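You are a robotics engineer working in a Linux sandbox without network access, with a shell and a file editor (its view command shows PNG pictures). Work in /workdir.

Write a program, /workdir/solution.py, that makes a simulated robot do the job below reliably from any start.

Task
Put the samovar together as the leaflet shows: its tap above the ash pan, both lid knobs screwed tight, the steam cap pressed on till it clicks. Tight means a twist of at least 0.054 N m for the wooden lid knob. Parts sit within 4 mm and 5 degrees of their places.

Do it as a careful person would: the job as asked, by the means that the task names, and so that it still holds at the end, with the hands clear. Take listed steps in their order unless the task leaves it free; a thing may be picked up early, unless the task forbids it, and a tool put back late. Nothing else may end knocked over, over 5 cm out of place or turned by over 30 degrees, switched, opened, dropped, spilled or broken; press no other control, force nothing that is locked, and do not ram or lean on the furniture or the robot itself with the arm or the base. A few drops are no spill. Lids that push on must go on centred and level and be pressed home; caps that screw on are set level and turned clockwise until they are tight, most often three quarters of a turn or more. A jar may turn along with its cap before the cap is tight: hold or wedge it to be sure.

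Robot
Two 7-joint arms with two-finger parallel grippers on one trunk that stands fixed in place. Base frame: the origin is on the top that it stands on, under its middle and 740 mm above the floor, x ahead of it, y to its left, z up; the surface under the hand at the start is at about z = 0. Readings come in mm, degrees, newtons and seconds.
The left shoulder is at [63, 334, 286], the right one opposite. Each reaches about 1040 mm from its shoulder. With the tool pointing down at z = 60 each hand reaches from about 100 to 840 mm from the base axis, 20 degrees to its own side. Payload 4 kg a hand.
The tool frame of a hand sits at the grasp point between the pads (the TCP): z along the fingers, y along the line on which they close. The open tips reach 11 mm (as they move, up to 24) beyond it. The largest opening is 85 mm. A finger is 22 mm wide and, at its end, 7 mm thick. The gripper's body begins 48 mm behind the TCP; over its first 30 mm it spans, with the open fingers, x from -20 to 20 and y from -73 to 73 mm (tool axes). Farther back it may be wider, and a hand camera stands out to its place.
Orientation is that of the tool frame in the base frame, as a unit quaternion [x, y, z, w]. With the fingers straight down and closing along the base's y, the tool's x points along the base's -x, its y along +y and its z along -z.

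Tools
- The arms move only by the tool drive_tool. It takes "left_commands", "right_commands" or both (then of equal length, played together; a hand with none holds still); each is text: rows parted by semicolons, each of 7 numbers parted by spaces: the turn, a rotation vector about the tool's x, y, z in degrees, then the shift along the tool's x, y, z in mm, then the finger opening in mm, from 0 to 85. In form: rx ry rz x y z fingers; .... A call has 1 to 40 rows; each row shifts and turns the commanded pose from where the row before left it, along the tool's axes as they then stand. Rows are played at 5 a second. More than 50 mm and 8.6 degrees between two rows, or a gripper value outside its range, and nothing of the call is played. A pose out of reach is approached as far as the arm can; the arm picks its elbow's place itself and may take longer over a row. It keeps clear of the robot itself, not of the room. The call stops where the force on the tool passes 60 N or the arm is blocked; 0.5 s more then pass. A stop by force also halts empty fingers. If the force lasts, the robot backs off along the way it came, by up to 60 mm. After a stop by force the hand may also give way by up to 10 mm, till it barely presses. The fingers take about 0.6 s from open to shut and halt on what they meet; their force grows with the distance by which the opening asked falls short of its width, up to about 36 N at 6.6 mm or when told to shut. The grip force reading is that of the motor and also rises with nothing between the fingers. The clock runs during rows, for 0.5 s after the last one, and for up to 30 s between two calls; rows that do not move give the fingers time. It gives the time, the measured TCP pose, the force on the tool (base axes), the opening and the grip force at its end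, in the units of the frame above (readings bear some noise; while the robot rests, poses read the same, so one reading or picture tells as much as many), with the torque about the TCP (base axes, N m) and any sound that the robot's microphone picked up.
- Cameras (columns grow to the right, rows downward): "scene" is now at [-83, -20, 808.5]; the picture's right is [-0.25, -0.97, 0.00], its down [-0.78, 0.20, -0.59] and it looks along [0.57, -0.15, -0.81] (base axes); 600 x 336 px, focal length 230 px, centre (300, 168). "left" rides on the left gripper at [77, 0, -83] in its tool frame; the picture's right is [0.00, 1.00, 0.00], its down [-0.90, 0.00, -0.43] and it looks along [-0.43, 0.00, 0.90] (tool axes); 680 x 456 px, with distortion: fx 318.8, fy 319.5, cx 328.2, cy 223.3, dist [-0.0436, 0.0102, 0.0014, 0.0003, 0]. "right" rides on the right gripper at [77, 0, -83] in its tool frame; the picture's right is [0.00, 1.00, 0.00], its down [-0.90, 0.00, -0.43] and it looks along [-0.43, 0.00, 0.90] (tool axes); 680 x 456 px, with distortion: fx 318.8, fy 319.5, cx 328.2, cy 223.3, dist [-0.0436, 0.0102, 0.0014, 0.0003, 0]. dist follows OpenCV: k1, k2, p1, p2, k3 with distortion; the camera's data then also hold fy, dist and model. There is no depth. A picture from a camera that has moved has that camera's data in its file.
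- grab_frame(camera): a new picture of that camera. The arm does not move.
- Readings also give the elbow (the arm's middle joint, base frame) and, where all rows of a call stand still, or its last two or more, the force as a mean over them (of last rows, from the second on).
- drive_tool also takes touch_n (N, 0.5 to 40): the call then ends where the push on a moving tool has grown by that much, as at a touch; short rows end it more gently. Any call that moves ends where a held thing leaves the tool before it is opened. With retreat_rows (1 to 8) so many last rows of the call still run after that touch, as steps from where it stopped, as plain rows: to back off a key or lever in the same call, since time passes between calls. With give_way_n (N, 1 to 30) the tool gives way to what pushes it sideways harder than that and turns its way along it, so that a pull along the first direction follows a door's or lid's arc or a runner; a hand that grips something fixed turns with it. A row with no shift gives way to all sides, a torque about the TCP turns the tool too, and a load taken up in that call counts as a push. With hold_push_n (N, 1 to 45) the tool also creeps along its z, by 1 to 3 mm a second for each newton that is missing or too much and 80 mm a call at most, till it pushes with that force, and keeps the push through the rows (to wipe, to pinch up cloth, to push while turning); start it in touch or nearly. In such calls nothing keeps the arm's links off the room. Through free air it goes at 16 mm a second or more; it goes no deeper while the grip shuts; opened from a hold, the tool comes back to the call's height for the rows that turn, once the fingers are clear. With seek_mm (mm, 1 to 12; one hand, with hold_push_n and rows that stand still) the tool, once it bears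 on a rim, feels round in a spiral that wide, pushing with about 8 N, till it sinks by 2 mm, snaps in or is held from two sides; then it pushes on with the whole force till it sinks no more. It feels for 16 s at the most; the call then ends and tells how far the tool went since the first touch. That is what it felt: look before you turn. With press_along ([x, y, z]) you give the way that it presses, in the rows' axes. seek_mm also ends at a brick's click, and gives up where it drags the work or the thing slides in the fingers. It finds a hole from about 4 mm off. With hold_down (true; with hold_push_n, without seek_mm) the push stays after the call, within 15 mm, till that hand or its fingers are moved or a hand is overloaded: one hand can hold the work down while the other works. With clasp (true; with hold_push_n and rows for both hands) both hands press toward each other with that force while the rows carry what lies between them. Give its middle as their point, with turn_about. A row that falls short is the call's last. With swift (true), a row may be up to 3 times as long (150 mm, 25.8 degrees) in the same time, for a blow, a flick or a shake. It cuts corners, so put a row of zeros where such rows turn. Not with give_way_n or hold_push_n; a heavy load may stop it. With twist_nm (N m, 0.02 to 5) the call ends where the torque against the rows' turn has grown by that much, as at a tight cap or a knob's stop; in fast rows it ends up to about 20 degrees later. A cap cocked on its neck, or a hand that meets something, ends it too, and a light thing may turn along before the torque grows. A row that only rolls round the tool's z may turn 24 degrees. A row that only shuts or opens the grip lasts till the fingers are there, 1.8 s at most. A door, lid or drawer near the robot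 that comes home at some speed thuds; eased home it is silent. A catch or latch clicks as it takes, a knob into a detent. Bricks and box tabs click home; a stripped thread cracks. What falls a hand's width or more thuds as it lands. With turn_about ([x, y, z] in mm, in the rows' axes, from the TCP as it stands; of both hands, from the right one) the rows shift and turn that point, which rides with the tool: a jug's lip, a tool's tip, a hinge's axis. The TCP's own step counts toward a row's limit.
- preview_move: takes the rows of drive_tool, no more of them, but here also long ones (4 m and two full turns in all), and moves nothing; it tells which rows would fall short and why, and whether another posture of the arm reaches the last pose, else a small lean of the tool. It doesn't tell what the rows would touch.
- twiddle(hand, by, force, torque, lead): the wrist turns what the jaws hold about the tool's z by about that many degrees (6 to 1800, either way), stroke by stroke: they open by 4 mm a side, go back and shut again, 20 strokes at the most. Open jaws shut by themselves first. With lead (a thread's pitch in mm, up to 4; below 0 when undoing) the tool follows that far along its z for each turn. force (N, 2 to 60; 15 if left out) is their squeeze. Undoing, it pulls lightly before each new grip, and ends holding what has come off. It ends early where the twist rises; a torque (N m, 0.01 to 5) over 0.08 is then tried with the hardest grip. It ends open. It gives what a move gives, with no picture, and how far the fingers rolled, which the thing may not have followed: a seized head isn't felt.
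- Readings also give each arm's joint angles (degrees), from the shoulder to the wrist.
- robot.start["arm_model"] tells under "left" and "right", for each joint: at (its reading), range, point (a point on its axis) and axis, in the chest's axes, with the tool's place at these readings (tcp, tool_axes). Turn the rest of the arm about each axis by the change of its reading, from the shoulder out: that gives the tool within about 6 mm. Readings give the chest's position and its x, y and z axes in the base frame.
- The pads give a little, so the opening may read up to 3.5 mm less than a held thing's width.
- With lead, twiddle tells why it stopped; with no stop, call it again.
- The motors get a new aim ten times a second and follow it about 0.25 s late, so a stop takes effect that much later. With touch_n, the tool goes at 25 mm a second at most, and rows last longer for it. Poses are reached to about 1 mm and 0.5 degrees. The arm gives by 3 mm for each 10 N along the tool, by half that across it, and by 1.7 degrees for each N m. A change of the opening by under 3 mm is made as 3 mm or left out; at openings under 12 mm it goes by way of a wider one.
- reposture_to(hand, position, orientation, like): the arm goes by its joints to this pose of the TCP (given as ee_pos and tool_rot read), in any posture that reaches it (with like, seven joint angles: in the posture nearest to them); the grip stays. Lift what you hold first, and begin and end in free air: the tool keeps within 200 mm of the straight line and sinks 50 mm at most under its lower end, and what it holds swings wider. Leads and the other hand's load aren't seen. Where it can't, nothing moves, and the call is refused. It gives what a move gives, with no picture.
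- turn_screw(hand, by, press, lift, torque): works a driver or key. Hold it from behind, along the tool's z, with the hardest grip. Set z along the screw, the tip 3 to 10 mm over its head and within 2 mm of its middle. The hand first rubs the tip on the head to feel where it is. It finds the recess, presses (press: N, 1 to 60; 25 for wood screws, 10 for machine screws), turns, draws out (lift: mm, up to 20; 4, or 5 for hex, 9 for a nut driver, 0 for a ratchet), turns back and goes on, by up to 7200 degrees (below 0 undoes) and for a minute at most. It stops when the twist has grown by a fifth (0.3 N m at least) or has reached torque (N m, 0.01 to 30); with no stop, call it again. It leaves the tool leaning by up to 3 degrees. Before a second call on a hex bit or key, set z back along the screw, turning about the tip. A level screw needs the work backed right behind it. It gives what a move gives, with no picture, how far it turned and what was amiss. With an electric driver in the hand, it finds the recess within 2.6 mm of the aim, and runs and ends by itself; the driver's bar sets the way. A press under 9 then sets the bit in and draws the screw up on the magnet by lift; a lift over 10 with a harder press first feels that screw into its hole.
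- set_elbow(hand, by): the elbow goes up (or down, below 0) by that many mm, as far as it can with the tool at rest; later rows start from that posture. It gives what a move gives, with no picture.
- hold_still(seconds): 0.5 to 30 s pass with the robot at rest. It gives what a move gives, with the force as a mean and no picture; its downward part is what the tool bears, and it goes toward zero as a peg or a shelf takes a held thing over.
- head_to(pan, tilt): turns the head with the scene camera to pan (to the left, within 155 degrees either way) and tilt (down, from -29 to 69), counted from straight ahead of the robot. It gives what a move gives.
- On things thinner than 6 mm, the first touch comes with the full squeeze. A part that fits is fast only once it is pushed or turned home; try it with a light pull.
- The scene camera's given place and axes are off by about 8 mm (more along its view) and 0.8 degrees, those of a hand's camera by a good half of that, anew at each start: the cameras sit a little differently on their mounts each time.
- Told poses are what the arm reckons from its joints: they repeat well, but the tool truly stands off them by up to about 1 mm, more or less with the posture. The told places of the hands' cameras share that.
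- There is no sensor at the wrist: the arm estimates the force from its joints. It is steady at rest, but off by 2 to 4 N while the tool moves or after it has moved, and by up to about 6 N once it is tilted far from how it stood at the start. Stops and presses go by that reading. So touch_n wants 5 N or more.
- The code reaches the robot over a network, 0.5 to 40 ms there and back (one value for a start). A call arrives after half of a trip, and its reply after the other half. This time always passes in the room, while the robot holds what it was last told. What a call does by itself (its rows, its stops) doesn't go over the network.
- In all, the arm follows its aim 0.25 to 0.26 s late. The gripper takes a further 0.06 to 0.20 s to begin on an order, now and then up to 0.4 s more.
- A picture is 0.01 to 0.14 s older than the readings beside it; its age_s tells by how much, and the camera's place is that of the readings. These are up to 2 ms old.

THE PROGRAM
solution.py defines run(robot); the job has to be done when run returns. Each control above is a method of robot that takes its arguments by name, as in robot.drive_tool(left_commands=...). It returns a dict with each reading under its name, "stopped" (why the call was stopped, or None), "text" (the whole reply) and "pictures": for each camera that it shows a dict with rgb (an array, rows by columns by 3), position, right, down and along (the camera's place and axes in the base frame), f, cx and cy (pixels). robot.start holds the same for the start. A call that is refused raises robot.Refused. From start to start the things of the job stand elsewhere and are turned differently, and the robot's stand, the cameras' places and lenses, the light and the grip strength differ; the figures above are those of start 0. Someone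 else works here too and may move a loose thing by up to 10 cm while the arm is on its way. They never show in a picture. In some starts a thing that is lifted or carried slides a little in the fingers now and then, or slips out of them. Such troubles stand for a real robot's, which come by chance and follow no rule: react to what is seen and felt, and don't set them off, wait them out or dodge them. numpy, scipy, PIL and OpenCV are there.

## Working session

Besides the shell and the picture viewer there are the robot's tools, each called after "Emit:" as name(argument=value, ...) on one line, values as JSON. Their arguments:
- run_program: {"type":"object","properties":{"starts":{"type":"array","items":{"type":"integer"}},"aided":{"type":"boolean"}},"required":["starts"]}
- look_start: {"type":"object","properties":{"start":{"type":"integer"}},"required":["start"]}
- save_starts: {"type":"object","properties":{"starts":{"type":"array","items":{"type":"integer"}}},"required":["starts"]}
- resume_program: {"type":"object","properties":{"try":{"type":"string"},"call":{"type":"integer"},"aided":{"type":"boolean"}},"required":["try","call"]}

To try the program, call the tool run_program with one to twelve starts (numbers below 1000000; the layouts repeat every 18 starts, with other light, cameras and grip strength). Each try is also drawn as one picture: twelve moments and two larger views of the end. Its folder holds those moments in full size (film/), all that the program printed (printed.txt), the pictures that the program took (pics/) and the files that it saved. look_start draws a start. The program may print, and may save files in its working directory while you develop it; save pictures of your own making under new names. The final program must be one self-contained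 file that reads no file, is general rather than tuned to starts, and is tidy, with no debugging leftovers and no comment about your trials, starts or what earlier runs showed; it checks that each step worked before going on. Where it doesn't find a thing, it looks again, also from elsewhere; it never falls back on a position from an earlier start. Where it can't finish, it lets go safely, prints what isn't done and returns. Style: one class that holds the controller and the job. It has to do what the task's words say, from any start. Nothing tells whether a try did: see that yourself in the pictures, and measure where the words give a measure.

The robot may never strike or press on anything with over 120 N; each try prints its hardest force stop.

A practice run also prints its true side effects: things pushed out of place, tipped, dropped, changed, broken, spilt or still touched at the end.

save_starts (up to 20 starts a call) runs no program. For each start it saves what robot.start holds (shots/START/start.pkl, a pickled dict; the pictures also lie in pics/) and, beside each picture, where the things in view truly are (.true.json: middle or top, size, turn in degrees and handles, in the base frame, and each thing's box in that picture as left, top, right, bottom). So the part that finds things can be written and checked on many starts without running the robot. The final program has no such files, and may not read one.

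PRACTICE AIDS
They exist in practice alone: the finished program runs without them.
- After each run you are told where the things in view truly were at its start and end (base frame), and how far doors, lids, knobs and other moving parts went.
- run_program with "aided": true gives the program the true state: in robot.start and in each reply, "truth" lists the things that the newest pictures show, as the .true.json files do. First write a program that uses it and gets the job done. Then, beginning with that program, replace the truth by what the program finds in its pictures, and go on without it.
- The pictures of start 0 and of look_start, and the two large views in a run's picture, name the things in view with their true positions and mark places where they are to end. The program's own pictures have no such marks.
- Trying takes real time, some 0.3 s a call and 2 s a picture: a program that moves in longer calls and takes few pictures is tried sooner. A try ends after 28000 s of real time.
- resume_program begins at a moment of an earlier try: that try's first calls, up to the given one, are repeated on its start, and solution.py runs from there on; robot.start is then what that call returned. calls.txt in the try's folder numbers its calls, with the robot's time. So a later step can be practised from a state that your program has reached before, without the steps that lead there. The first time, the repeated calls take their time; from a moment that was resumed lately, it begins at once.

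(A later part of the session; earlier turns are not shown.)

```bash
cd /workdir && ls && wc -l src/*.py && cat src/f_job.py
```

```text
ad.py
ag.py
ba.py
base_dev.py
build.py
cat.py
dat.py
dev.py
e1.py
e2.py
e3.py
e4.py
e5.py
e6.py
e7.py
ed.py
el.py
fake.py
ff.sh
fin.py
final_031.py
final_045.py
kin0.py
l2.sh
last.py
leaf.py
lg.py
lint.py
ln.sh
models_dev.py
models_init.py
mont.py
mounts.pkl
mv.py
near.sh
nn.sh
off.py
ov.py
pics
pos.pkl
pv.py
refine.py
rests.py
runs
sc.py
shots
sl.py
solution.py
src
src_016
src_017
src_018
src_024
src_027
src_028
src_029
src_030
src_031
src_043
src_045
start0
stub.py
stub2.py
t1.py
t10.py
t11.py
t12.py
t13.py
t14.py
t15.py
t16.py
t17.py
t18.py
t19.py
t2.py
t20.py
t21.py
t22.py
t23.py
t24.py
t25.py
t3.py
t30.py
t31.py
t32.py
t33.py
t34.py
t35.py
t36.py
t37.py
t38.py
t39.py
t4.py
t40.py
t41.py
t42.py
t43.py
t44.py
t45.py
t46.py
t5.py
t50.py
t51.py
t52.py
t53.py
t6.py
t7.py
t8.py
t9.py
tmp1.py
tr.py
v1.py
v2.py
v3.py
x1.py
x2.py
x3.py
x4.py
x5.py
x6.py
x7.py
x8.py
x9.py
xa.py
xb.py
xc.py
xd.py
xe.py
yw.py
   227 src/a_geom.py
   177 src/b_models.py
   202 src/c_vision.py
   165 src/c_wsearch.py
    99 src/d_arm.py
   132 src/e_steps.py
  1192 src/f_job.py
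  2194 total


# ---------------------------------------------------------------- the controller and the job

LARGEST_FIRST = ('boiler', 'lid', 'crown', 'foot', 'teapot', 'teapot lid', 'strainer', 'grate', 'flue pipe', 'ash pan',
                 'knob', 'steam cap', 'tap plug')
LANDMARKS = LARGEST_FIRST[:5]
CONVINCING = {**dict.fromkeys(LARGEST_FIRST, 0.44), 'lid': 0.5, 'ash pan': 0.52, 'teapot lid': 0.57, 'knob': 0.57,
              'steam cap': 0.56, 'tap plug': 0.38}
FASTENED = ('steam cap', 'knob')
HOLSTERED = 'tap plug'
ANGULAR = {'foot': 3, 'tap plug': 6}
STATIONS = [('left', (500, 120)), ('right', (450, -450)), ('right', (540, -170)), ('right', (500, 80)),
            ('right', (220, -140)), ('left', (540, 330)), ('left', (280, 200)), ('right', (250, -560)),
            ('left', (350, 560))]
PECKS = [np.zeros(2)] + [radius * np.array([np.cos(angle), np.sin(angle)]) for radius, count in ((1.1, 5), (2.2, 7))
                         for angle in np.arange(count) * 4 * np.pi / count]
SLANTS = [tilt * upright((0, 0, 0), yaw)[:3, 0]
          for tilt, count in ((0, 1), (5, 8), (10, 8), (20, 12), (32, 18), (45, 24))
          for yaw in np.arange(count) * 360 / count]
CARRY_HEIGHT = 25
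SET_DOWN = 55 * UP
STROKE, KNOB_TORQUE = 60, 0.075
ALLOWED, PAN_PLAY = 0.85, 2.5
ATTEMPTS, REPEATS = 12, 3


class Setback(Exception):
    """Something went wrong that another attempt may mend."""


class DeadEnd(Exception):
    """The job cannot be finished."""


class SamovarAssembler:
    def __init__(self, robot):
        self.robot, self.state = robot, robot.start
        self.opening = dict.fromkeys(HANDS, 85.0)
        self.aim = {hand: self.tool(hand) for hand in HANDS}
        self.mounts = {hand: Record(change=np.zeros(6), known=False) for hand in HANDS}
        self.parts = {name: Record(name=name, kind=kind, body=body_of(kind), marks=marks_of(kind), pose=None, home=None,
                                   lost=True, seated=name == 'foot', done=False, joined=False, level=0.0, decoys=[],
                                   tried=[], fumbles=0)
                      for name, kind in [('foot', 'foot')] + [(step.name, step.kind) for step in STEPS]}
        for step in STEPS:
            self.parts[step.name].level = self.parts[step.base].level + step.seat[2]
        self.foot, self.boiler = self.parts['foot'], self.parts['boiler']
        self.leaflet = np.zeros((0, 3))
        self.overview = []
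        self.held = self.site = None
        self.started = self.front_known = self.snapped = False

    # ------------------------------------------------------------ moving

    def tool(self, hand):
        pose = frame(self.state[hand + '_ee_pos'])
        pose[:3, :3] = Rotation.from_quat(self.state[hand + '_tool_rot']).as_matrix()
        return pose

    def drive(self, hand, steps, **options):
        """Play steps, each a pose relative to the one before; tells whether the call was stopped."""
        rows = [' '.join('%.3f' % v for v in [*turn_of(s), *s[:3, 3], self.opening[hand]]) for s in steps]
        self.state = self.robot.drive_tool(**{hand + '_commands': ';'.join(rows)}, **options)
        aims = list(accumulate([self.aim[hand], *steps], np.matmul))
        tool, stopped = self.tool(hand), self.state['stopped']
        if stopped and "row's line" in stopped:
            line = unit((aims[-1] - aims[0])[:3, 3])
            nearest = min(aims, key=partial(distance, tool))
            self.aim[hand] = moved(nearest, line * ((tool - nearest)[:3, 3] @ line))
        else:
            self.aim[hand] = tool if stopped or distance(aims[-1], tool) > 3 else aims[-1]
        for sound in re.findall(r'\b(snap|click|pop)\b', ' '.join(re.findall(r'heard:(.*)', self.state['text']))):
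            self.snapped = sound != 'pop'
        return stopped

    def glide(self, hand, goal, pace=25.0, **options):
        """Move straight to a pose nearby, by so many mm a row; tells whether the call was stopped."""
        change = inverse(self.aim[hand]) @ goal
        shift, turn = change[:3, 3], turn_of(change)
        count = int(np.clip(np.ceil(max(np.linalg.norm(shift) / pace, np.linalg.norm(turn) / 8.4) - 0.01), 0, 39))
        poses = [frame(shift * share, turn * share) for share in np.linspace(0, 1, count + 1)]
        return self.drive(hand, [inverse(a) @ b for a, b in zip(poses, poses[1:])] + [np.eye(4)], **options)

    def jaws(self, hand, opening):
        self.opening[hand] = opening
        self.drive(hand, [np.eye(4)])
        return self.state[hand + '_width']

    def roll(self, hand, angle):
        """Turn the last joint by an angle."""
        count = min(int(abs(angle) // 8.4) + 1, 39)
        if self.drive(hand, [frame(turn=UP * angle * SENSE[hand][6] / count)] * count + [np.eye(4)]):
            raise Setback('the wrist was stopped')

    def known(self, *ignored):
        """The separate parts whose places are known, but for the one in hand."""
        return [part for part in self.parts.values() if not part.lost and not part.joined
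                and not any(part is other for other in (*ignored, self.held and self.held.part))]

    def obstacles(self, *ignored):
        """A search tree of points on the things around, and on the robot's posts."""
        things = [carry(part.pose, part.body.skin) for part in self.known(*ignored)]
        return cKDTree(np.vstack([self.leaflet, POSTS, *things]), balanced_tree=False)

    def hand_points(self, hand, pose):
        """Points on the hand and on its load."""
        points = hand_body(round(self.state[hand + '_width'])).rough
        if self.held and self.held.hand == hand:
            points = np.vstack([points, carry(self.held.pose, self.held.part.body.rough)])
        return carry(pose, points)

    def room_at(self, hand, angles, obstacles, enough=40):
        """How much room the arm, its hand and their load have at these angles, up to what is enough."""
        pose, links = arm_at(hand, angles)
        points = self.hand_points(hand, pose)
        return min(enough, points[:, 2].min() - 8, obstacles.query(points, distance_upper_bound=enough)[0].min(),
                   obstacles.query(links[4:], distance_upper_bound=enough + 65)[0].min() - 65)

    def first_free(self, hand, poses, room):
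        """The first of the poses that is within reach and leaves that much room, or None."""
        obstacles = self.obstacles()
        for pose in poses:
            angles, margin = joint_angles(hand, pose)
            if margin > 4 and self.room_at(hand, angles, obstacles) >= room:
                return pose
        return None

    def sidestep(self, hand, pose, least):
        """The nearest pose on this level from which the hand and its load can go straight up with that much room."""
        obstacles, points = self.obstacles(), self.hand_points(hand, pose)

        def room(start, end):
            return min(obstacles.query(points + shift, distance_upper_bound=20)[0].min()
                       for shift in spaced(start, end, 6))

        if room(0 * UP, 250 * UP) < least:
            least = min(least, 0.8 * room(0 * UP, UP))
            for far, yaw in product((15, 30, 50, 75, 110), range(0, 360, 20)):
                shift = far * upright((0, 0, 0), yaw)[:3, 0]
                if (room(0 * UP, shift) >= least and room(shift, shift + 250 * UP) > 15
                        and joint_angles(hand, moved(pose, shift))[1] > 4):
                    return moved(pose, shift)
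        return pose

    def postures_out(self, hand, angles):
        """The posture and ever higher ones, after a step to the side if something overhangs it."""
        pose = arm_at(hand, angles)[0]
        aside = self.sidestep(hand, pose, 14)
        postures = higher_postures(hand, angles)
        return postures if aside is pose else [postures[0], *higher_postures(hand, joint_angles(hand, aside)[0])]

    def way_to(self, hand, goal, rises=(9, 9), least=8, climb=higher_postures):
        """Postures that lead to a pose, by way of as few higher ones as the things around allow; None if none do.

        An empty hand keeps the more room the farther it is into a swing, as the arm may stray from it there.
        """
        here, (there, margin) = np.array(self.state[hand + '_joint angles']), joint_angles(hand, goal)
        if margin < 1:
            return None
        obstacles = self.obstacles()
        ample = min(28, 0.7 * self.room_at(hand, here, obstacles), 0.7 * self.room_at(hand, there, obstacles))
        ups, downs = climb(hand, here), climb(hand, there)

        @lru_cache(maxsize=None)
        def is_clear(a, b, room, growth):
            postures, length = postures_between(a, b), distance(arm_at(hand, a)[0], arm_at(hand, b)[0])
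            needs = room + np.minimum(growth * length * (0.5 - np.abs(np.linspace(-0.5, 0.5, len(postures)))), 50)
            return all(self.room_at(hand, angles, obstacles, need) >= need for angles, need in zip(postures, needs))

        ways = [[*ups[:up + 1:max(up * direct, 1)], *between, *downs[down::-max(down * direct, 1)]]
                for up, down in sorted(product(*map(range, rises)), key=sum) for direct in (1, 0)
                for between in wrist_first_or_last(ups[up], downs[down])]
        demands = (ample, 0 if self.held else 0.25), (ample, 0), (min(ample, least), 0)
        return next((way for demand in demands for way in ways
                     if all(is_clear(a, b, *demand) for a, b in zip(way, way[1:]))), None)

    def follow(self, hand, way, goal):
        for before, angles in zip(way, way[1:]):
            if before[:6] == angles[:6]:
                self.roll(hand, angles[6] - before[6])
            else:
                self.reposture(hand, goal if angles is way[-1] else arm_at(hand, angles)[0], angles)
            self.feel_load()

    def travel(self, hand, goal):
        way = self.way_to(hand, goal) or self.way_to(hand, goal, climb=self.postures_out)
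        if way is None:
            raise Setback('there is no clear way')
        self.follow(hand, way, goal)
        self.glide(hand, goal)

    def carry_low(self, hand, goal):
        """Take the load towards a high goal for as far as it can go just over the table, where it can't fall far."""
        back = (self.aim[hand] - goal)[:3, 3]
        for rises, share in product((0, 1), (0, 0.12, 0.24, 0.36, 0.48, 0.6, 0.72)):
            stop = moved(goal, back * [share, share, 1] + 60 * rises * UP)
            useful = np.linalg.norm(back[:2]) * (1 - share) > 50 and stop[2, 3] < goal[2, 3] - 30
            if useful and self.first_free(hand, [raised(stop, 20)], 40) is not None:
                way = self.way_to(hand, stop, (rises + 1, 1), 15)
                if way:
                    return self.follow(hand, way, stop)

    def reposture(self, hand, pose, angles, halvings=2):
        """Go to a posture by the joints; in halves, where the whole swing is refused."""
        try:
            self.state = self.robot.reposture_to(hand=hand, position=pose[:3, 3].tolist(), like=list(angles),
                                                 orientation=Rotation.from_matrix(pose[:3, :3]).as_quat().tolist())
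        except self.robot.Refused:
            if not halvings:
                raise
            halfway = (np.add(self.state[hand + '_joint angles'], angles) / 2).tolist()
            self.reposture(hand, arm_at(hand, halfway)[0], halfway, halvings - 1)
            return self.reposture(hand, pose, angles, halvings - 1)
        self.aim[hand] = self.tool(hand) if self.state['stopped'] else pose
        if self.state['stopped']:
            self.feel_load()
            raise Setback('the arm was stopped')

    def park(self, hand):
        goal = pointing_down((300, 540 * np.sign(SHOULDER[hand][1]), 380), 180)
        if distance(self.tool(hand), goal) > 20:
            self.travel(hand, goal)

    def rise_to(self, height):
        for hand in HANDS:
            poses = [arm_at(hand, angles)[0] for angles in higher_postures(hand, self.state[hand + '_joint angles'])]
            if poses[0][2, 3] < height - 5:
                self.glide(hand, next((pose for pose in poses if pose[2, 3] > height - 5), poses[-1]))

    def make_way_for(self, hand):
        self.park(HANDS[hand == HANDS[0]])

    # ------------------------------------------------------------ seeing

    def look(self, hand):
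        change, tool = self.mounts[hand].change, self.tool(hand)
        picture = {**self.robot.grab_frame(camera=hand)['pictures'][hand], 'position': carry(tool, CAMERA)}
        view = make_view(picture, frame(change[:3], change[3:]))
        view.hand, view.tool = hand, tool
        view.screens = [(hand_body(round(self.state[hand + '_width'])), tool)]
        view.free = free_pixels(view)
        if self.held and self.held.hand == hand:
            self.see_load(view)
            view.screens.append((self.held.part.body, self.held.part.pose))
        return view

    def look_all_round(self, hand, spot):
        """Four views from high over a spot, with the wrist turned on between them."""
        self.make_way_for(hand)
        rolls = np.array([-135, -45, 45, 135]) * (1 if self.state[hand + '_joint angles'][6] < 0 else -1)
        inward = unit(SHOULDER[hand][:2] - spot)
        choices = (joint_angles(hand, pointing_down((*(spot + inward * nearer), height), 180))
                   for nearer in range(0, 600, 40) for height in (max(335, self.stack_top() + 65), 335))
        obstacles = self.obstacles()
        angles = next((angles for angles, margin in choices if margin > 8 and
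                       all(self.room_at(hand, [*angles[:6], roll], obstacles) >= 35 for roll in rolls)), None)
        if angles is None:
            return []
        self.opening[hand] = 85
        self.travel(hand, arm_at(hand, [*angles[:6], rolls[0]])[0])
        views = [self.look(hand)]
        for turn in np.diff(rolls):
< truncated lines 403-1019 >
...      if other.home is not None and (other is part or np.ptp(other.body.rough[:, 0]) > 60)]
        return sorted(spots, key=partial(distance, part.pose))

    def spot_for_load(self):
        """The nearest free spot on which the hand can stand its load."""
        held = self.held
        spots = [turned_by(spot, spin) for spot in self.free_spots(held.part) for spin in (0, 90, -90, 180)]
        return next((spot for spot in spots if self.first_free(
            held.hand, [raised(spot, CARRY_HEIGHT) @ inverse(held.pose)], 15) is not None), spots[0])

    def plan_move(self, step, start, spot, above=0):
        """A plan for setting a part down at a spot, spun so that it has room there; None if there is none."""
        part = self.parts[step.name]
        obstacles = self.obstacles(part)
        spins = [spin for spin in step.spins
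                 if obstacles.query(carry(turned_by(spot, spin), part.body.rough))[0].min() > 12]
        return self.plan(varied(step, spins=spins), start, raised(spot, above), SET_DOWN) if spins else None

    def move_to(self, spot, plan):
        self.take(plan)
        self.lift()
        self.set_down(turned_by(spot, plan.spin))

    def pass_on(self, step):
        """Move a part to a free spot from which one hand can bring it to its seat."""
        part, goal = self.parts[step.name], self.goal_of(step)
        for spot in self.free_spots(part):
            plan = self.plan(step, spot, goal, self.lead_of(step)) and self.plan_move(step, part.pose, spot)
            if plan:
                self.move_to(spot, plan)
                return self.plan(step, part.pose, goal, self.lead_of(step))
        return None

    def lay_down(self, step, spots):
        """Lay a fallen part on one of the spots so that it can be stood up from there; tells whether that could be."""
        part = self.parts[step.name]
        rest, tipping = rest_at(part.kind, part.pose), [Rest(0, tilt) for tilt in TIPPING.get(part.kind, ())]
        lower = [then for then in rests_of(part.kind)[1:2] + tipping if then.tilt < rest.tilt + 5 and then != rest]
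        astray = all(np.linalg.norm(middle_of(part) - spot[:2, 3]) > 15 for spot in spots)
        for then, spot, turn in product([*lower, rest], spots, (0, 60, -60, 120, -120, 180)):
            inward = bearing(spot[:2, 3], SHOULDER[self.nearest_hand(spot[:2, 3])])
            lying = upright(spot[:3, 3], inward + turn) @ resting(part.kind, then)
            plan = self.plan_move(salvage(step, part.pose, lying), part.pose, lying, 2)
            if plan and (then in tipping or astray and then.tilt > 105 or self.plan_standing(step, lying, spot)):
                self.move_to(lying, plan)
                return True
        return False

    def plan_standing(self, step, pose, spot):
        return self.plan_move(salvage(step, pose, spot), pose, spot, 4)

    def make_room(self, part):
        """Move the nearest loose neighbour of a hemmed-in part to a free spot; tells whether one could be moved."""
        around, loose = cKDTree(carry(part.pose, part.body.skin)), self.known(part, *self.stack())
        gaps = {other.name: around.query(carry(other.pose, other.body.rough))[0].min() for other in loose}
        for step in sorted((step for step in STEPS if gaps.get(step.name, np.inf) < 50), key=lambda s: gaps[s.name]):
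            other = self.parts[step.name]
            for spot in self.free_spots(other):
                plan = distance(spot, part.pose) > 150 and self.plan_move(step, other.pose, spot)
                if plan:
                    self.move_to(spot, plan)
                    return True
        return False

    def return_foot(self):
        """Stand the foot back where it was at first, if it has been moved and is empty; tells whether that was so."""
        spot = upright(self.site[:3, 3], yaw_of(self.foot.pose))
        astray = len(self.stack()) == 1 and distance(spot, self.foot.pose) > 20
        plan = astray and self.plan_move(FOOT, self.foot.pose, spot)
        if plan:
            self.move_to(spot, plan)
        return bool(plan)

    def stand_up(self, step):
        """Stand a fallen or hemmed-in part on a free spot; if no grip allows that, get it a step nearer to that."""
        part = self.parts[step.name]
        spots = self.free_spots(part)
        for spot in spots:
            plan = self.plan_standing(step, part.pose, spot)
            if plan:
                return self.move_to(spot, plan)
        if not self.lay_down(step, spots) and not self.make_room(part):
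            raise DeadEnd('the %s is where no hand can take it' % step.name)
        self.examine(part)
        self.locate(step)

    def assemble(self, step):
        """Bring a part to its seat, or go on from there if it is on it already, and fasten it.

        Gives a view of it afterwards, unless it had to drop the last of its way.
        """
        part, goal = self.parts[step.name], self.goal_of(step)
        plan = self.plan(step, part.pose, goal, self.lead_of(step)) or self.pass_on(step)
        if plan is None:
            if not self.return_foot():
                self.stand_up(step)
            raise Setback('room had to be made first')
        hand, dropped = plan.hand, False
        if step.proud and np.linalg.norm((part.pose - goal)[:3, 3] / (11, 11, step.proud + 2.5)) < 1:
            grip = turned_by(upright(part.pose[:3, 3], yaw_of(goal)), plan.spin) @ plan.grip.pose
            self.make_way_for(hand)
            self.opening[hand] = plan.grip.release
            self.travel(hand, raised(grip, 60))
            self.glide(hand, grip, 5, touch_n=8)
        else:
            self.take(plan)
            self.lift()
            self.check_hold()
            self.bring(step, plan.spin)
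            self.snapped = False
            dropped = self.insert(step, plan.spin) * -step.way[2] > 3.3
            self.let_go()
        if step.kind == 'knob':
            self.screw_tight(hand)
        elif step.kind == 'steam cap':
            self.press_home(hand, part)
        elif step.kind == 'ash pan':
            self.slide_home(hand, PAN_FRONT)
        self.withdraw(hand)
        return [] if dropped else [self.look(hand)]

    def put_on(self, step):
        """Do a step of the leaflet, from wherever its part is, and check it; one that fell into place is only felt."""
        part, views = self.parts[step.name], []
        if not part.seated:
            self.locate(step)
            for _ in range(4):
                if rest_at(part.kind, part.pose) != STANDS:
                    self.stand_up(step)
            if step.proud or self.misfit(step, part.pose) > ALLOWED:
                views = self.assemble(step)
            elif step is not BOILER:
                self.turn_back(step)
            part.seated = True
        self.confirm(step, views)
        part.done = True
        if step.proud:
            self.join(step)

    def steps_left(self):
        return [step for step in STEPS if not self.parts[step.name].done]

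    def do_next_step(self):
        step = self.steps_left()[0]
        self.put_on(step)
        return step

    def take_boiler_off(self):
        """Go back to the step before the boiler, if a hand can stand the boiler on a free spot."""
        boiler = self.boiler
        boiler.seated = boiler.done = False
        self.locate(BOILER)
        if boiler.pose[2, 3] > boiler.level / 2:
            spots = boiler.home, *self.free_spots(boiler)
            spot = next((spot for spot in spots if self.plan_move(BOILER, boiler.pose, spot)), None)
            if spot is None:
                return
            self.move_to(spot, self.plan_move(BOILER, boiler.pose, spot))
        self.parts[GRATE.name].done = False

    def is_crooked(self, step):
        """Whether a seated part is turned so far, against its base or the foot, that it has to be turned back."""
        part = self.parts[step.name]
        twist = abs(self.twist(step, part.pose)) if part.seated else 0
        skew = abs(yaw_of(inverse(self.foot.pose) @ self.goal_of(step)))
        return twist > max((2.8 if step.kind == 'tap plug' else 3.4) - skew, 1.5)

    def turn_about(self, hand, axis, angle):
        count, axis = int(np.clip(abs(angle), 2, 39)), inverse(self.aim[hand]) @ axis
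        self.drive(hand, [turned_by(axis, angle / count) @ inverse(axis)] * count + [np.eye(4)])

    def turn_back(self, step):
        """Turn a seated part on the spot until it faces as it should; tells whether a hand could get at it."""
        part = self.parts[step.name]
        goal = turned_by(part.pose, -self.twist(step, part.pose))
        as_it_is = varied(step, grips=step.nudges or step.grips, alike=(0,), spins=(0,))
        plan = self.plan(as_it_is, part.pose, goal, 40 * UP)
        if plan is None:
            return False
        if step.nudges:
            self.reach_for(plan)
            twist, gap = self.twist(step, part.pose), (self.state[plan.hand + '_width'] - plan.grip.width) / 2
            play = np.copysign(np.degrees(gap / np.linalg.norm(plan.grip.pose[:2, 3])), twist)
            self.turn_about(plan.hand, part.pose, -twist - play)
            self.place(part, turned_by(part.pose, -twist))
            self.turn_about(plan.hand, part.pose, play)
        else:
            self.take(plan)
            try:
                self.turn_about(plan.hand, part.pose, -self.twist(step, part.pose))
            finally:
                self.let_go()
        self.withdraw(plan.hand)
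        return True

    def pan_gap(self):
        """How far the ash pan has slid out since it was put in."""
        pan = self.parts[PAN.name]
        return (self.goal_of(PAN) - pan.pose)[:3, 3] @ self.way_of(PAN) if pan.seated else 0

    def push_pan_back(self):
        """Push the ash pan home again with the shut fingers; tells whether a hand could get at it."""
        obstacles, back, choices = self.obstacles(self.parts[PAN.name]), -self.way_of(PAN) * (self.pan_gap() + 8), []
        for hand, poke in product(HANDS, POKES):
            pose = self.goal_of(PAN) @ poke
            shifts = [back / 2, *[back - far * pose[:3, 2] for far in (0, 20, 40, 60)]]
            choices.append((self.option(hand, pose, 0, obstacles, shifts, BOARD)[0], hand, moved(pose, back)))
        cost, hand, pose = min(choices, key=lambda choice: choice[0])
        if cost == np.inf:
            return False
        self.make_way_for(hand)
        self.jaws(hand, 0)
        self.travel(hand, pose @ frame(-60 * UP))
        if self.glide(hand, pose, 5, touch_n=8):
            raise Setback('the fingers met something')
        self.slide_home(hand, PAN_KNOB)
        self.glide(hand, pose, 5)
        self.glide(hand, pose @ frame(-30 * UP), 8)
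        self.withdraw(hand)
        return True

    def square_up(self):
        """Put right whatever has slid out or been dragged round, from the bottom up, until a new look finds no more."""
        for _ in range(6):
            self.review()
            pushed = self.pan_gap() > PAN_PLAY and self.push_pan_back()
            if not pushed and not sum(self.turn_back(step) for step in STEPS if self.is_crooked(step)):
                return

    def recover(self):
        """After a setback: put a load back and get clear."""
        self.feel_load()
        if self.held:
            self.lift()
            self.set_down(self.spot_for_load() if self.held.origin is None else self.held.origin)
        for hand in HANDS:
            if self.room_at(hand, self.state[hand + '_joint angles'], self.obstacles()) < 35:
                self.withdraw(hand)

    def locate(self, step):
        """Find the step's part if it is lost or eludes the fingers: on its seat if it was near that, else anywhere."""
        part, goal = self.parts[step.name], self.goal_of(step)
        near = part.pose is not None and np.linalg.norm((part.pose - goal)[:2, 3]) < 30 + step.depth
        if part.fumbles > 1 and not near and not part.lost:
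            part.fumbles = 0
            self.examine(part)
        if part.lost and near and not misses_at(part, goal):
            part.pose = upright(goal[:3, 3], yaw_of(part.pose))
            found = self.inspect(step, [])
            part.pose, part.lost = found.pose, not found.sure
        if part.lost:
            self.find_again(part)

    def persist(self, name, action):
        """Try an action until it is done, each time knowing where the samovar stands."""
        for attempt in range(ATTEMPTS):
            try:
                if attempt:
                    self.recover()
                if self.foot.lost:
                    self.find_samovar_again()
                if not self.front_known:
                    self.find_front()
                return action()
            except (Setback, self.robot.Refused) as setback:
                print('Setback with the %s: %s.' % (name, setback))
        self.recover()
        raise DeadEnd('too many setbacks with the %s' % name)

    def build(self):
        """Do the leaflet's steps in their order, and put right on the way what they have disturbed.

        The empty boiler is easily thrown off the foot, so it is taken off before the ash pan is pushed back in.
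        """
        self.survey()
        counts = Counter()
        while self.steps_left():
            name = self.steps_left()[0].name
            counts[name] += 1
            if counts[name] > REPEATS + 2:
                raise DeadEnd('the %s does not stay on' % name)
            step, ajar = self.persist(name, self.do_next_step), self.pan_gap() > PAN_PLAY
            with suppress(DeadEnd):
                if step is BOILER and ajar and counts[name] <= REPEATS:
                    self.persist(name, self.take_boiler_off)
                elif step.name in ('right knob', 'teapot lid') or step is GRATE and (ajar or self.is_crooked(step)):
                    self.persist('alignment', self.square_up)

    def finish(self):
        """Leave nothing in the hands and take them out of the way."""
        if self.held:
            hand = self.held.hand
            self.glide(hand, raised(self.aim[hand], -(self.tool(hand) @ self.held.pose)[2, 3] - 5), 5, touch_n=6)
            self.let_go()
            self.withdraw(hand)
        for hand in HANDS:
            self.park(hand)

    def run(self):
        for stage in (self.build, self.finish):
            try:
                stage()
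            except (DeadEnd, Setback, self.robot.Refused) as reason:
                print('Stopped: %s.' % reason)
        faults = ['the %s is not on' % step.name for step in self.steps_left()]
        faults += ['the %s is turned' % step.name for step in STEPS
                   if self.parts[step.name].done and abs(self.twist(step, self.parts[step.name].pose)) > 5]
        faults += ['the ash pan stands out'] * int(self.pan_gap() > 4)
        print('Not done: %s.' % ', '.join(faults) if faults else 'The samovar is assembled.')


def run(robot):
    SamovarAssembler(robot).run()
```

```bash
cd /workdir && sed -n 258,560p src/f_job.py
```

```text
        if angles is None:
            return []
        self.opening[hand] = 85
        self.travel(hand, arm_at(hand, [*angles[:6], rolls[0]])[0])
        views = [self.look(hand)]
        for turn in np.diff(rolls):
            self.roll(hand, turn)
            views.append(self.look(hand))
        return views

    def look_at(self, hand, point, away, sides, lean):
        """Slanting views of a point, from at least so far away and from about these bearings."""
        views = []
        for side in sides:
            choices = product((0, 20, -20, 40, -40), (0, 40, 95), (lean, lean + 10, lean - 15))
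            pose = self.first_free(hand, (looking_at(point, away + more, side + 180 + turn, slant)
                                          for turn, more, slant in choices), 30)
            if pose is not None:
                self.travel(hand, pose)
                views.append(self.look(hand))
        return views

    def look_from(self, hand, part, sides, lean):
        """Slanting views of a part from close by."""
        top = carry(part.pose, part.body.rough)[:, 2].max()
        point = np.r_[part.pose[:2, 3], max(top - 25, (top + part.pose[2, 3]) / 2)]
        return self.look_at(hand, point, 175 + 0.4 * np.ptp(part.body.rough[:, 0]), sides, lean)

    def scenery(self, *ignored):
        return [(part.body, part.pose) for part in self.known(*ignored)]

    def measure(self, part, views, leeway, reach):
        """Fit a part's pose to the views, within a reach of where it is thought to be and however it may be turned."""
        others, spans = self.scenery(part), dict(x=(reach, 1.5), y=(reach, 1.5))
        pose = likeliest(views, part.body, part.pose, spans, others)
        if part.marks:
            pose = likeliest(views, part.marks, pose, dict(yaw=(40, 1)), [*others, (part.body, pose)], pose)
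        found = fit([track(part.body, pose, leeway)], views, others, FINE)
        if part.kind in ANGULAR:
            pose = likeliest(views, part.body, part.pose, dict(spans, yaw=(42, ANGULAR[part.kind])), others)
            spun = fit([track(part.body, pose, leeway)], views, others, FINE)
            found = spun if spun.score > found.score + 0.1 * part.seated else found
        found.sure = found.score > (0.6 if part.seated and part.kind in FASTENED else 0.8) * CONVINCING[part.kind]
        return found

    def place(self, part, pose):
        """Note a part's new pose, and move what sits on it along."""
        for step in STEPS:
            rider = self.parts[step.name]
            if step.base == part.name and rider.seated:
                self.place(rider, pose @ inverse(part.pose) @ rider.pose)
        part.pose = pose

    def note_seated(self, part, pose):
        self.place(part, upright((*pose[:2, 3], part.level), yaw_of(pose)))

    def calibrate(self, hand, views):
        """Find how the camera sits on the hand, from views of the larger parts from several sides."""
        mount, views = self.mounts[hand], [view for view in views if view.hand == hand]
        parts = [part for part in self.known() if part.kind in LANDMARKS]
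        if not views:
            return
        things = ([(part.body, part.pose) for part in parts]
                  or [(body_of(kind), rough_place(views, kind)) for kind in ('lid', 'crown')])
        tracks = [track(body, pose, STANDING * (0.4 if parts else 1.5)) for body, pose in things]
        fit(tracks, views, scales=(() if mount.known else (18, 8, 4)) + FINE, mount=mount)
        mount.known = max(thing.score for thing in tracks) > 0.5
        if not mount.known:
            mount.change = np.zeros(6)
            for view in views:
                view.pose = view.told

    def search(self, parts, views, bar=1.0):
        """Look for these parts all over the table; once the work has begun, they may lie anywhere and anyhow."""
        for part in parts:
            part.lost = True
        views = [view for view in views if self.mounts[view.hand].known]
        if not views:
            return
        area = area_under(views)
        level = lru_cache(maxsize=None)(partial(level_edges, views, area))
        for part in sorted(parts, key=lambda part: LARGEST_FIRST.index(part.kind)):
            others, fits = self.scenery(), []
            taken = cKDTree(np.vstack([carry(pose, body.skin)[:, :2] for body, pose in others] + [(9e3, 9e3)]))
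            overlap = 0.7 if self.started and part.kind in (*FASTENED, 'lid') else 0.2
            floors = [part.level] if part.seated else [BOARD, 0] if self.started else [BOARD]
            for rest, floor in product(rests_of(part.kind) if self.started and not part.seated else [STANDS], floors):
                points = carry(resting(part.kind, rest), part.body.rough)
                clear = (spot for spot, match in peaks(*outline_map(level, part.kind, floor, rest), area, floor, 25)
                         if match > 0.1 and np.mean(taken.query(carry(spot, points)[:, :2])[0] < 3) < overlap
                         and misses_at(part, spot) < 2)
                for spot in islice(clear, 6 if self.started else 4):
                    near = [view for view in views if np.linalg.norm((view.pose - spot)[:2, 3]) < 330]
                    fits.append(settle(near, part.kind, rest, spot, others))
                if floor == floors[-1] and any(map(is_plain, fits)):
                    break
            best = max(fits, key=lambda found: found.score * min(found.seen, 50), default=None)
            if best and best.score > bar * CONVINCING[part.kind] and best.seen > 40:
                part.pose, part.lost = best.pose, False

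    def examine(self, part):
        """Look at a part that was found again from close by, to tell just how it rests."""
        spot = middle_of(part)
        hand, others, fits = self.nearest_hand(spot), self.scenery(part), []
        side = bearing(spot, SHOULDER[hand])
        self.make_way_for(hand)
        views = self.look_from(hand, part, (side - 65, side + 65), -15)
        for rest, floor in product(rests_of(part.kind), (BOARD, 0)):
            lying = resting(part.kind, rest)
            for yaw in range(0, 360, 30) if rest.tilt % 180 or part.kind in ('ash pan', 'tap plug') else [0]:
                base, spans = upright((*spot, floor), yaw), dict(x=(6, 2), y=(6, 2), yaw=(15, 7.5))
                base = likeliest(views, part.body, base @ lying, spans, others, base) @ inverse(lying)
                fits.append(settle(views, part.kind, rest, base, others))
            if floor == 0 and any(map(is_plain, fits)):
                break
        level = max(fits, key=lambda found: found.score)
        askew = fit([track(part.body, level.pose, ASKEW, frame(carry(level.pose, part.body.rough.mean(0))))],
                    views, others, (3, 3, 2, 2, 1.5, 1.5, 1, 1, 0.8))
        best = askew if askew.score > 1.08 * level.score else level
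        if best.score > 0.8 * CONVINCING[part.kind]:
            part.pose = best.pose
        elif views:
            part.decoys.append(spot)
            part.lost = True
        return best

    def tour(self, stations):
        """Look from one station after another, and tell after each what has been seen so far."""
        self.overview = []
        for hand, spot in stations:
            self.overview += self.look_all_round(hand, np.array(spot))
            yield self.overview

    def survey(self):
        """Find the parts, how the cameras sit on the hands, and where the leaflet stands."""
        self.rise_to(335)
        for views in islice(self.tour(STATIONS), 3, None):
            for kinds in (LANDMARKS, LARGEST_FIRST):
                for hand in HANDS:
                    self.calibrate(hand, views)
                self.search([part for part in self.parts.values() if part.kind in kinds], views)
            if not len(self.leaflet):
                self.leaflet = leaflet_face([view for view in views if self.mounts[view.hand].known])
            if not any(part.lost for part in self.parts.values()):
                break
        if not any(mount.known for mount in self.mounts.values()):
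            raise DeadEnd('the kit cannot be found')
        for part in self.known(self.foot):
            part.home = None if part.kind == HOLSTERED else part.pose
        self.site, self.started = self.foot.pose, True

    def find_again(self, part):
        """Search for a part that is not where it was, from over that place first, then also for fainter signs of it."""
        stations = [*STATIONS[1:], STATIONS[0]]
        if part.pose is not None:
            spot = part.pose[:2, 3]
            hand = self.nearest_hand(spot)
            stations[:0] = [(hand, spot + nearer * unit(SHOULDER[hand][:2] - spot)) for nearer in (0, 130)]
        for views in self.tour(stations):
            for _ in range(3):
                self.search([part], views[-16:], 1 if len(views) < 12 or part.seated else 0.8)
                if part.lost:
                    break
                if not part.seated:
                    self.examine(part)
                if not part.lost:
                    return
        raise DeadEnd('the %s cannot be found' % part.name)

    def find_samovar_again(self):
        """Find the samovar by the topmost of its larger parts; what has come off it has to be put on anew."""
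        stack = [part for part in self.parts.values() if part.seated and not part.joined]
        anchor = [part for part in stack if part.kind in LANDMARKS][-1]
        before = anchor.pose
        self.rise_to(self.stack_top() + 65)
        for part in stack:
            part.lost = True
        try:
            self.find_again(anchor)
        except DeadEnd:
            if anchor is self.foot:
                raise
            for part in stack:
                if part.level >= anchor.level:
                    part.seated = part.done = False
            return self.find_samovar_again()
        for part in stack:
            part.lost = False
        self.front_known = len(stack) > 1
        if self.front_known:
            shift, anchor.pose = (anchor.pose - before)[:3, 3], before
            self.place(self.foot, moved(self.foot.pose, shift))
            self.review()

    def review(self):
        """Measure anew, from two sides, where the samovar stands and how its parts face."""
        boiler, spot = self.boiler, self.foot.pose[:2, 3]
        hand, front = self.nearest_hand(spot), yaw_of(self.foot.pose) - 90
        self.make_way_for(hand)
        views = self.look_at(hand, np.r_[spot, 120 if boiler.seated else 50], 280, (front - 55, front + 55), -18)
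        found = self.measure(boiler, views, LOOSELY_SEATED, 30) if boiler.seated else None
        reach = 6 if found and found.sure else 21
        if found and found.sure:
            self.place(self.foot, moved(self.foot.pose, (found.pose - boiler.pose)[:3, 3] * [1, 1, 0]))
        elif boiler.done:
            self.lose(boiler, 'the samovar has been moved')
        for part in self.stack():
            if part.kind in ('foot', 'boiler', 'tap plug', 'lid'):
                found = self.measure(part, views, ON_ITS_LEVEL, reach if part is self.foot else 3)
                if found.sure:
                    self.note_seated(part, found.pose)
                elif part is self.foot:
                    self.lose(part, 'the samovar has been moved')
        if self.parts[PAN.name].seated:
            self.gauge_pan(views)

    def gauge_pan(self, views):
        """Measure how far the ash pan stands out of the foot."""
        pan, goal = self.parts[PAN.name], self.goal_of(PAN)
        others, front = self.scenery(pan), solid(SHAPES[pan.kind]()[1:])
        pose = likeliest(views, front, goal @ frame((0, -19, 0)), dict(x=(1, 1), y=(20, 1)), others, goal)
        found = fit([track(pan.body, pose, [1, 1.5, 0.3, 0, 0, 1.5], pose)], views, others, FINE)
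        if found.score > 0.45:
            pan.pose = found.pose
        return found

    def lose(self, part, reason):
        """Give up a part's place; if it is built in, that goes for the whole samovar."""
        (self.foot if part.seated else part).lost = True
        raise Setback(reason)

    def miss(self, part):
        """Lose a part that is not at its place, and distrust what looks like it there."""
        if not part.seated:
            part.decoys.append(middle_of(part))
        self.lose(part, 'it is not where it was')

    def nearest_hand(self, spot):
        hands = [hand for hand in HANDS if self.mounts[hand].known]
        return min(hands, key=lambda hand: np.linalg.norm(SHOULDER[hand][:2] - spot))

    def sides_of_foot(self):
        return [turned_by(self.foot.pose, turn) for turn in range(0, 360, 90)]

    def find_front(self):
        """Turn the foot's frame so that its front is the wall with the recess for the ash pan."""
        hand = self.nearest_hand(self.foot.pose[:2, 3])
        self.make_way_for(hand)

        def contrast(side, views):
            values = [value for view in views if (value := recess_contrast(view, side)) is not None]
            return np.median(values) if values else 0.1 - 0.02 * side[0, 1]

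        seen = []
        for side in sorted(self.sides_of_foot(), key=lambda side: -contrast(side, self.overview)):
            self.foot.pose = side
            views = self.look_from(hand, self.foot, [yaw_of(side) - 90], -28)
            found = self.measure(self.foot, views, ON_ITS_LEVEL, 4.5)
            if views and not found.sure:
                self.lose(self.foot, 'the foot has been moved')
            seen.append((contrast(found.pose, views), found.pose))
            if seen[-1][0] > 0.22:
                break
        self.foot.pose, self.front_known = max(seen, key=lambda pair: pair[0])[1], True

    # ------------------------------------------------------------ choosing grips

    def stack(self):
        return [part for part in self.known() if part.seated]

    def stack_top(self):
        return max(part.level + part.body.rows[:, 2].max() for part in self.parts.values() if part.seated)

    def goal_of(self, step):
        """Where a part belongs: on its base, and halfway true to the foot as far as it has play there."""
        base, foot = self.parts[step.base].pose, self.foot.pose
        spot = carry(upright(base[:3, 3], yaw_of(base)), step.seat)
        spot[:2] += np.clip((foot[:2, 3] - spot[:2]) / 2, -step.play, step.play)
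        return upright(spot, yaw_of(foot) + yaw_of(inverse(foot) @ base) / 2 * (step.base == 'boiler'))

    def option(self, hand, pose, opening, obstacles, shifts, floor):
        """How awkward it is to reach the pose by way of these shifts (infinite if it can't be); the wrist's angle."""
        room = room_over(floor, pose, opening)
        for shift in (0, *shifts):
            if room >= 2.5:
                points = carry(moved(pose, shift), hand_body(round(opening)).skin[::3])
                room = min(room, obstacles.query(points, distance_upper_bound=room)[0].min())
        angles, margin = joint_angles(hand, pose) if room >= 2.5 else (None, 0)
        if margin < 4:
            return np.inf, 0
        higher, higher_margin = joint_angles(hand, moved(pose, shifts[-1]))
        margin, room = min(margin, higher_margin), min(room, obstacles.query(arm_at(hand, angles)[1][4:])[0].min() - 75)
        if margin < 4 or room < 2.5 or np.abs(angles - higher).max() > 60:
            return np.inf, 0
        return 40 / room + 40 / min(margin, 25), angles[6]

    def plan(self, step, start, goal, lead):
        """The hand, the grip and the turns of start and goal with which a part is best moved; None if there is none."""
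        part, best = self.parts[step.name], Record(cost=np.inf)
        obstacles, floors = self.obstacles(part), [floor_under(step.kind, pose) for pose in (start, goal)]
        wrist_range = 120 if step.kind == 'knob' and goal[2, 3] > 100 else 180
        for grip, hand in product(sorted(step.grips, key=lambda grip: grip.cost), HANDS):
            basic = grip.cost + 4 * (self.tool(hand)[1, 3] * np.sign(SHOULDER[hand][1]) > 500)
```

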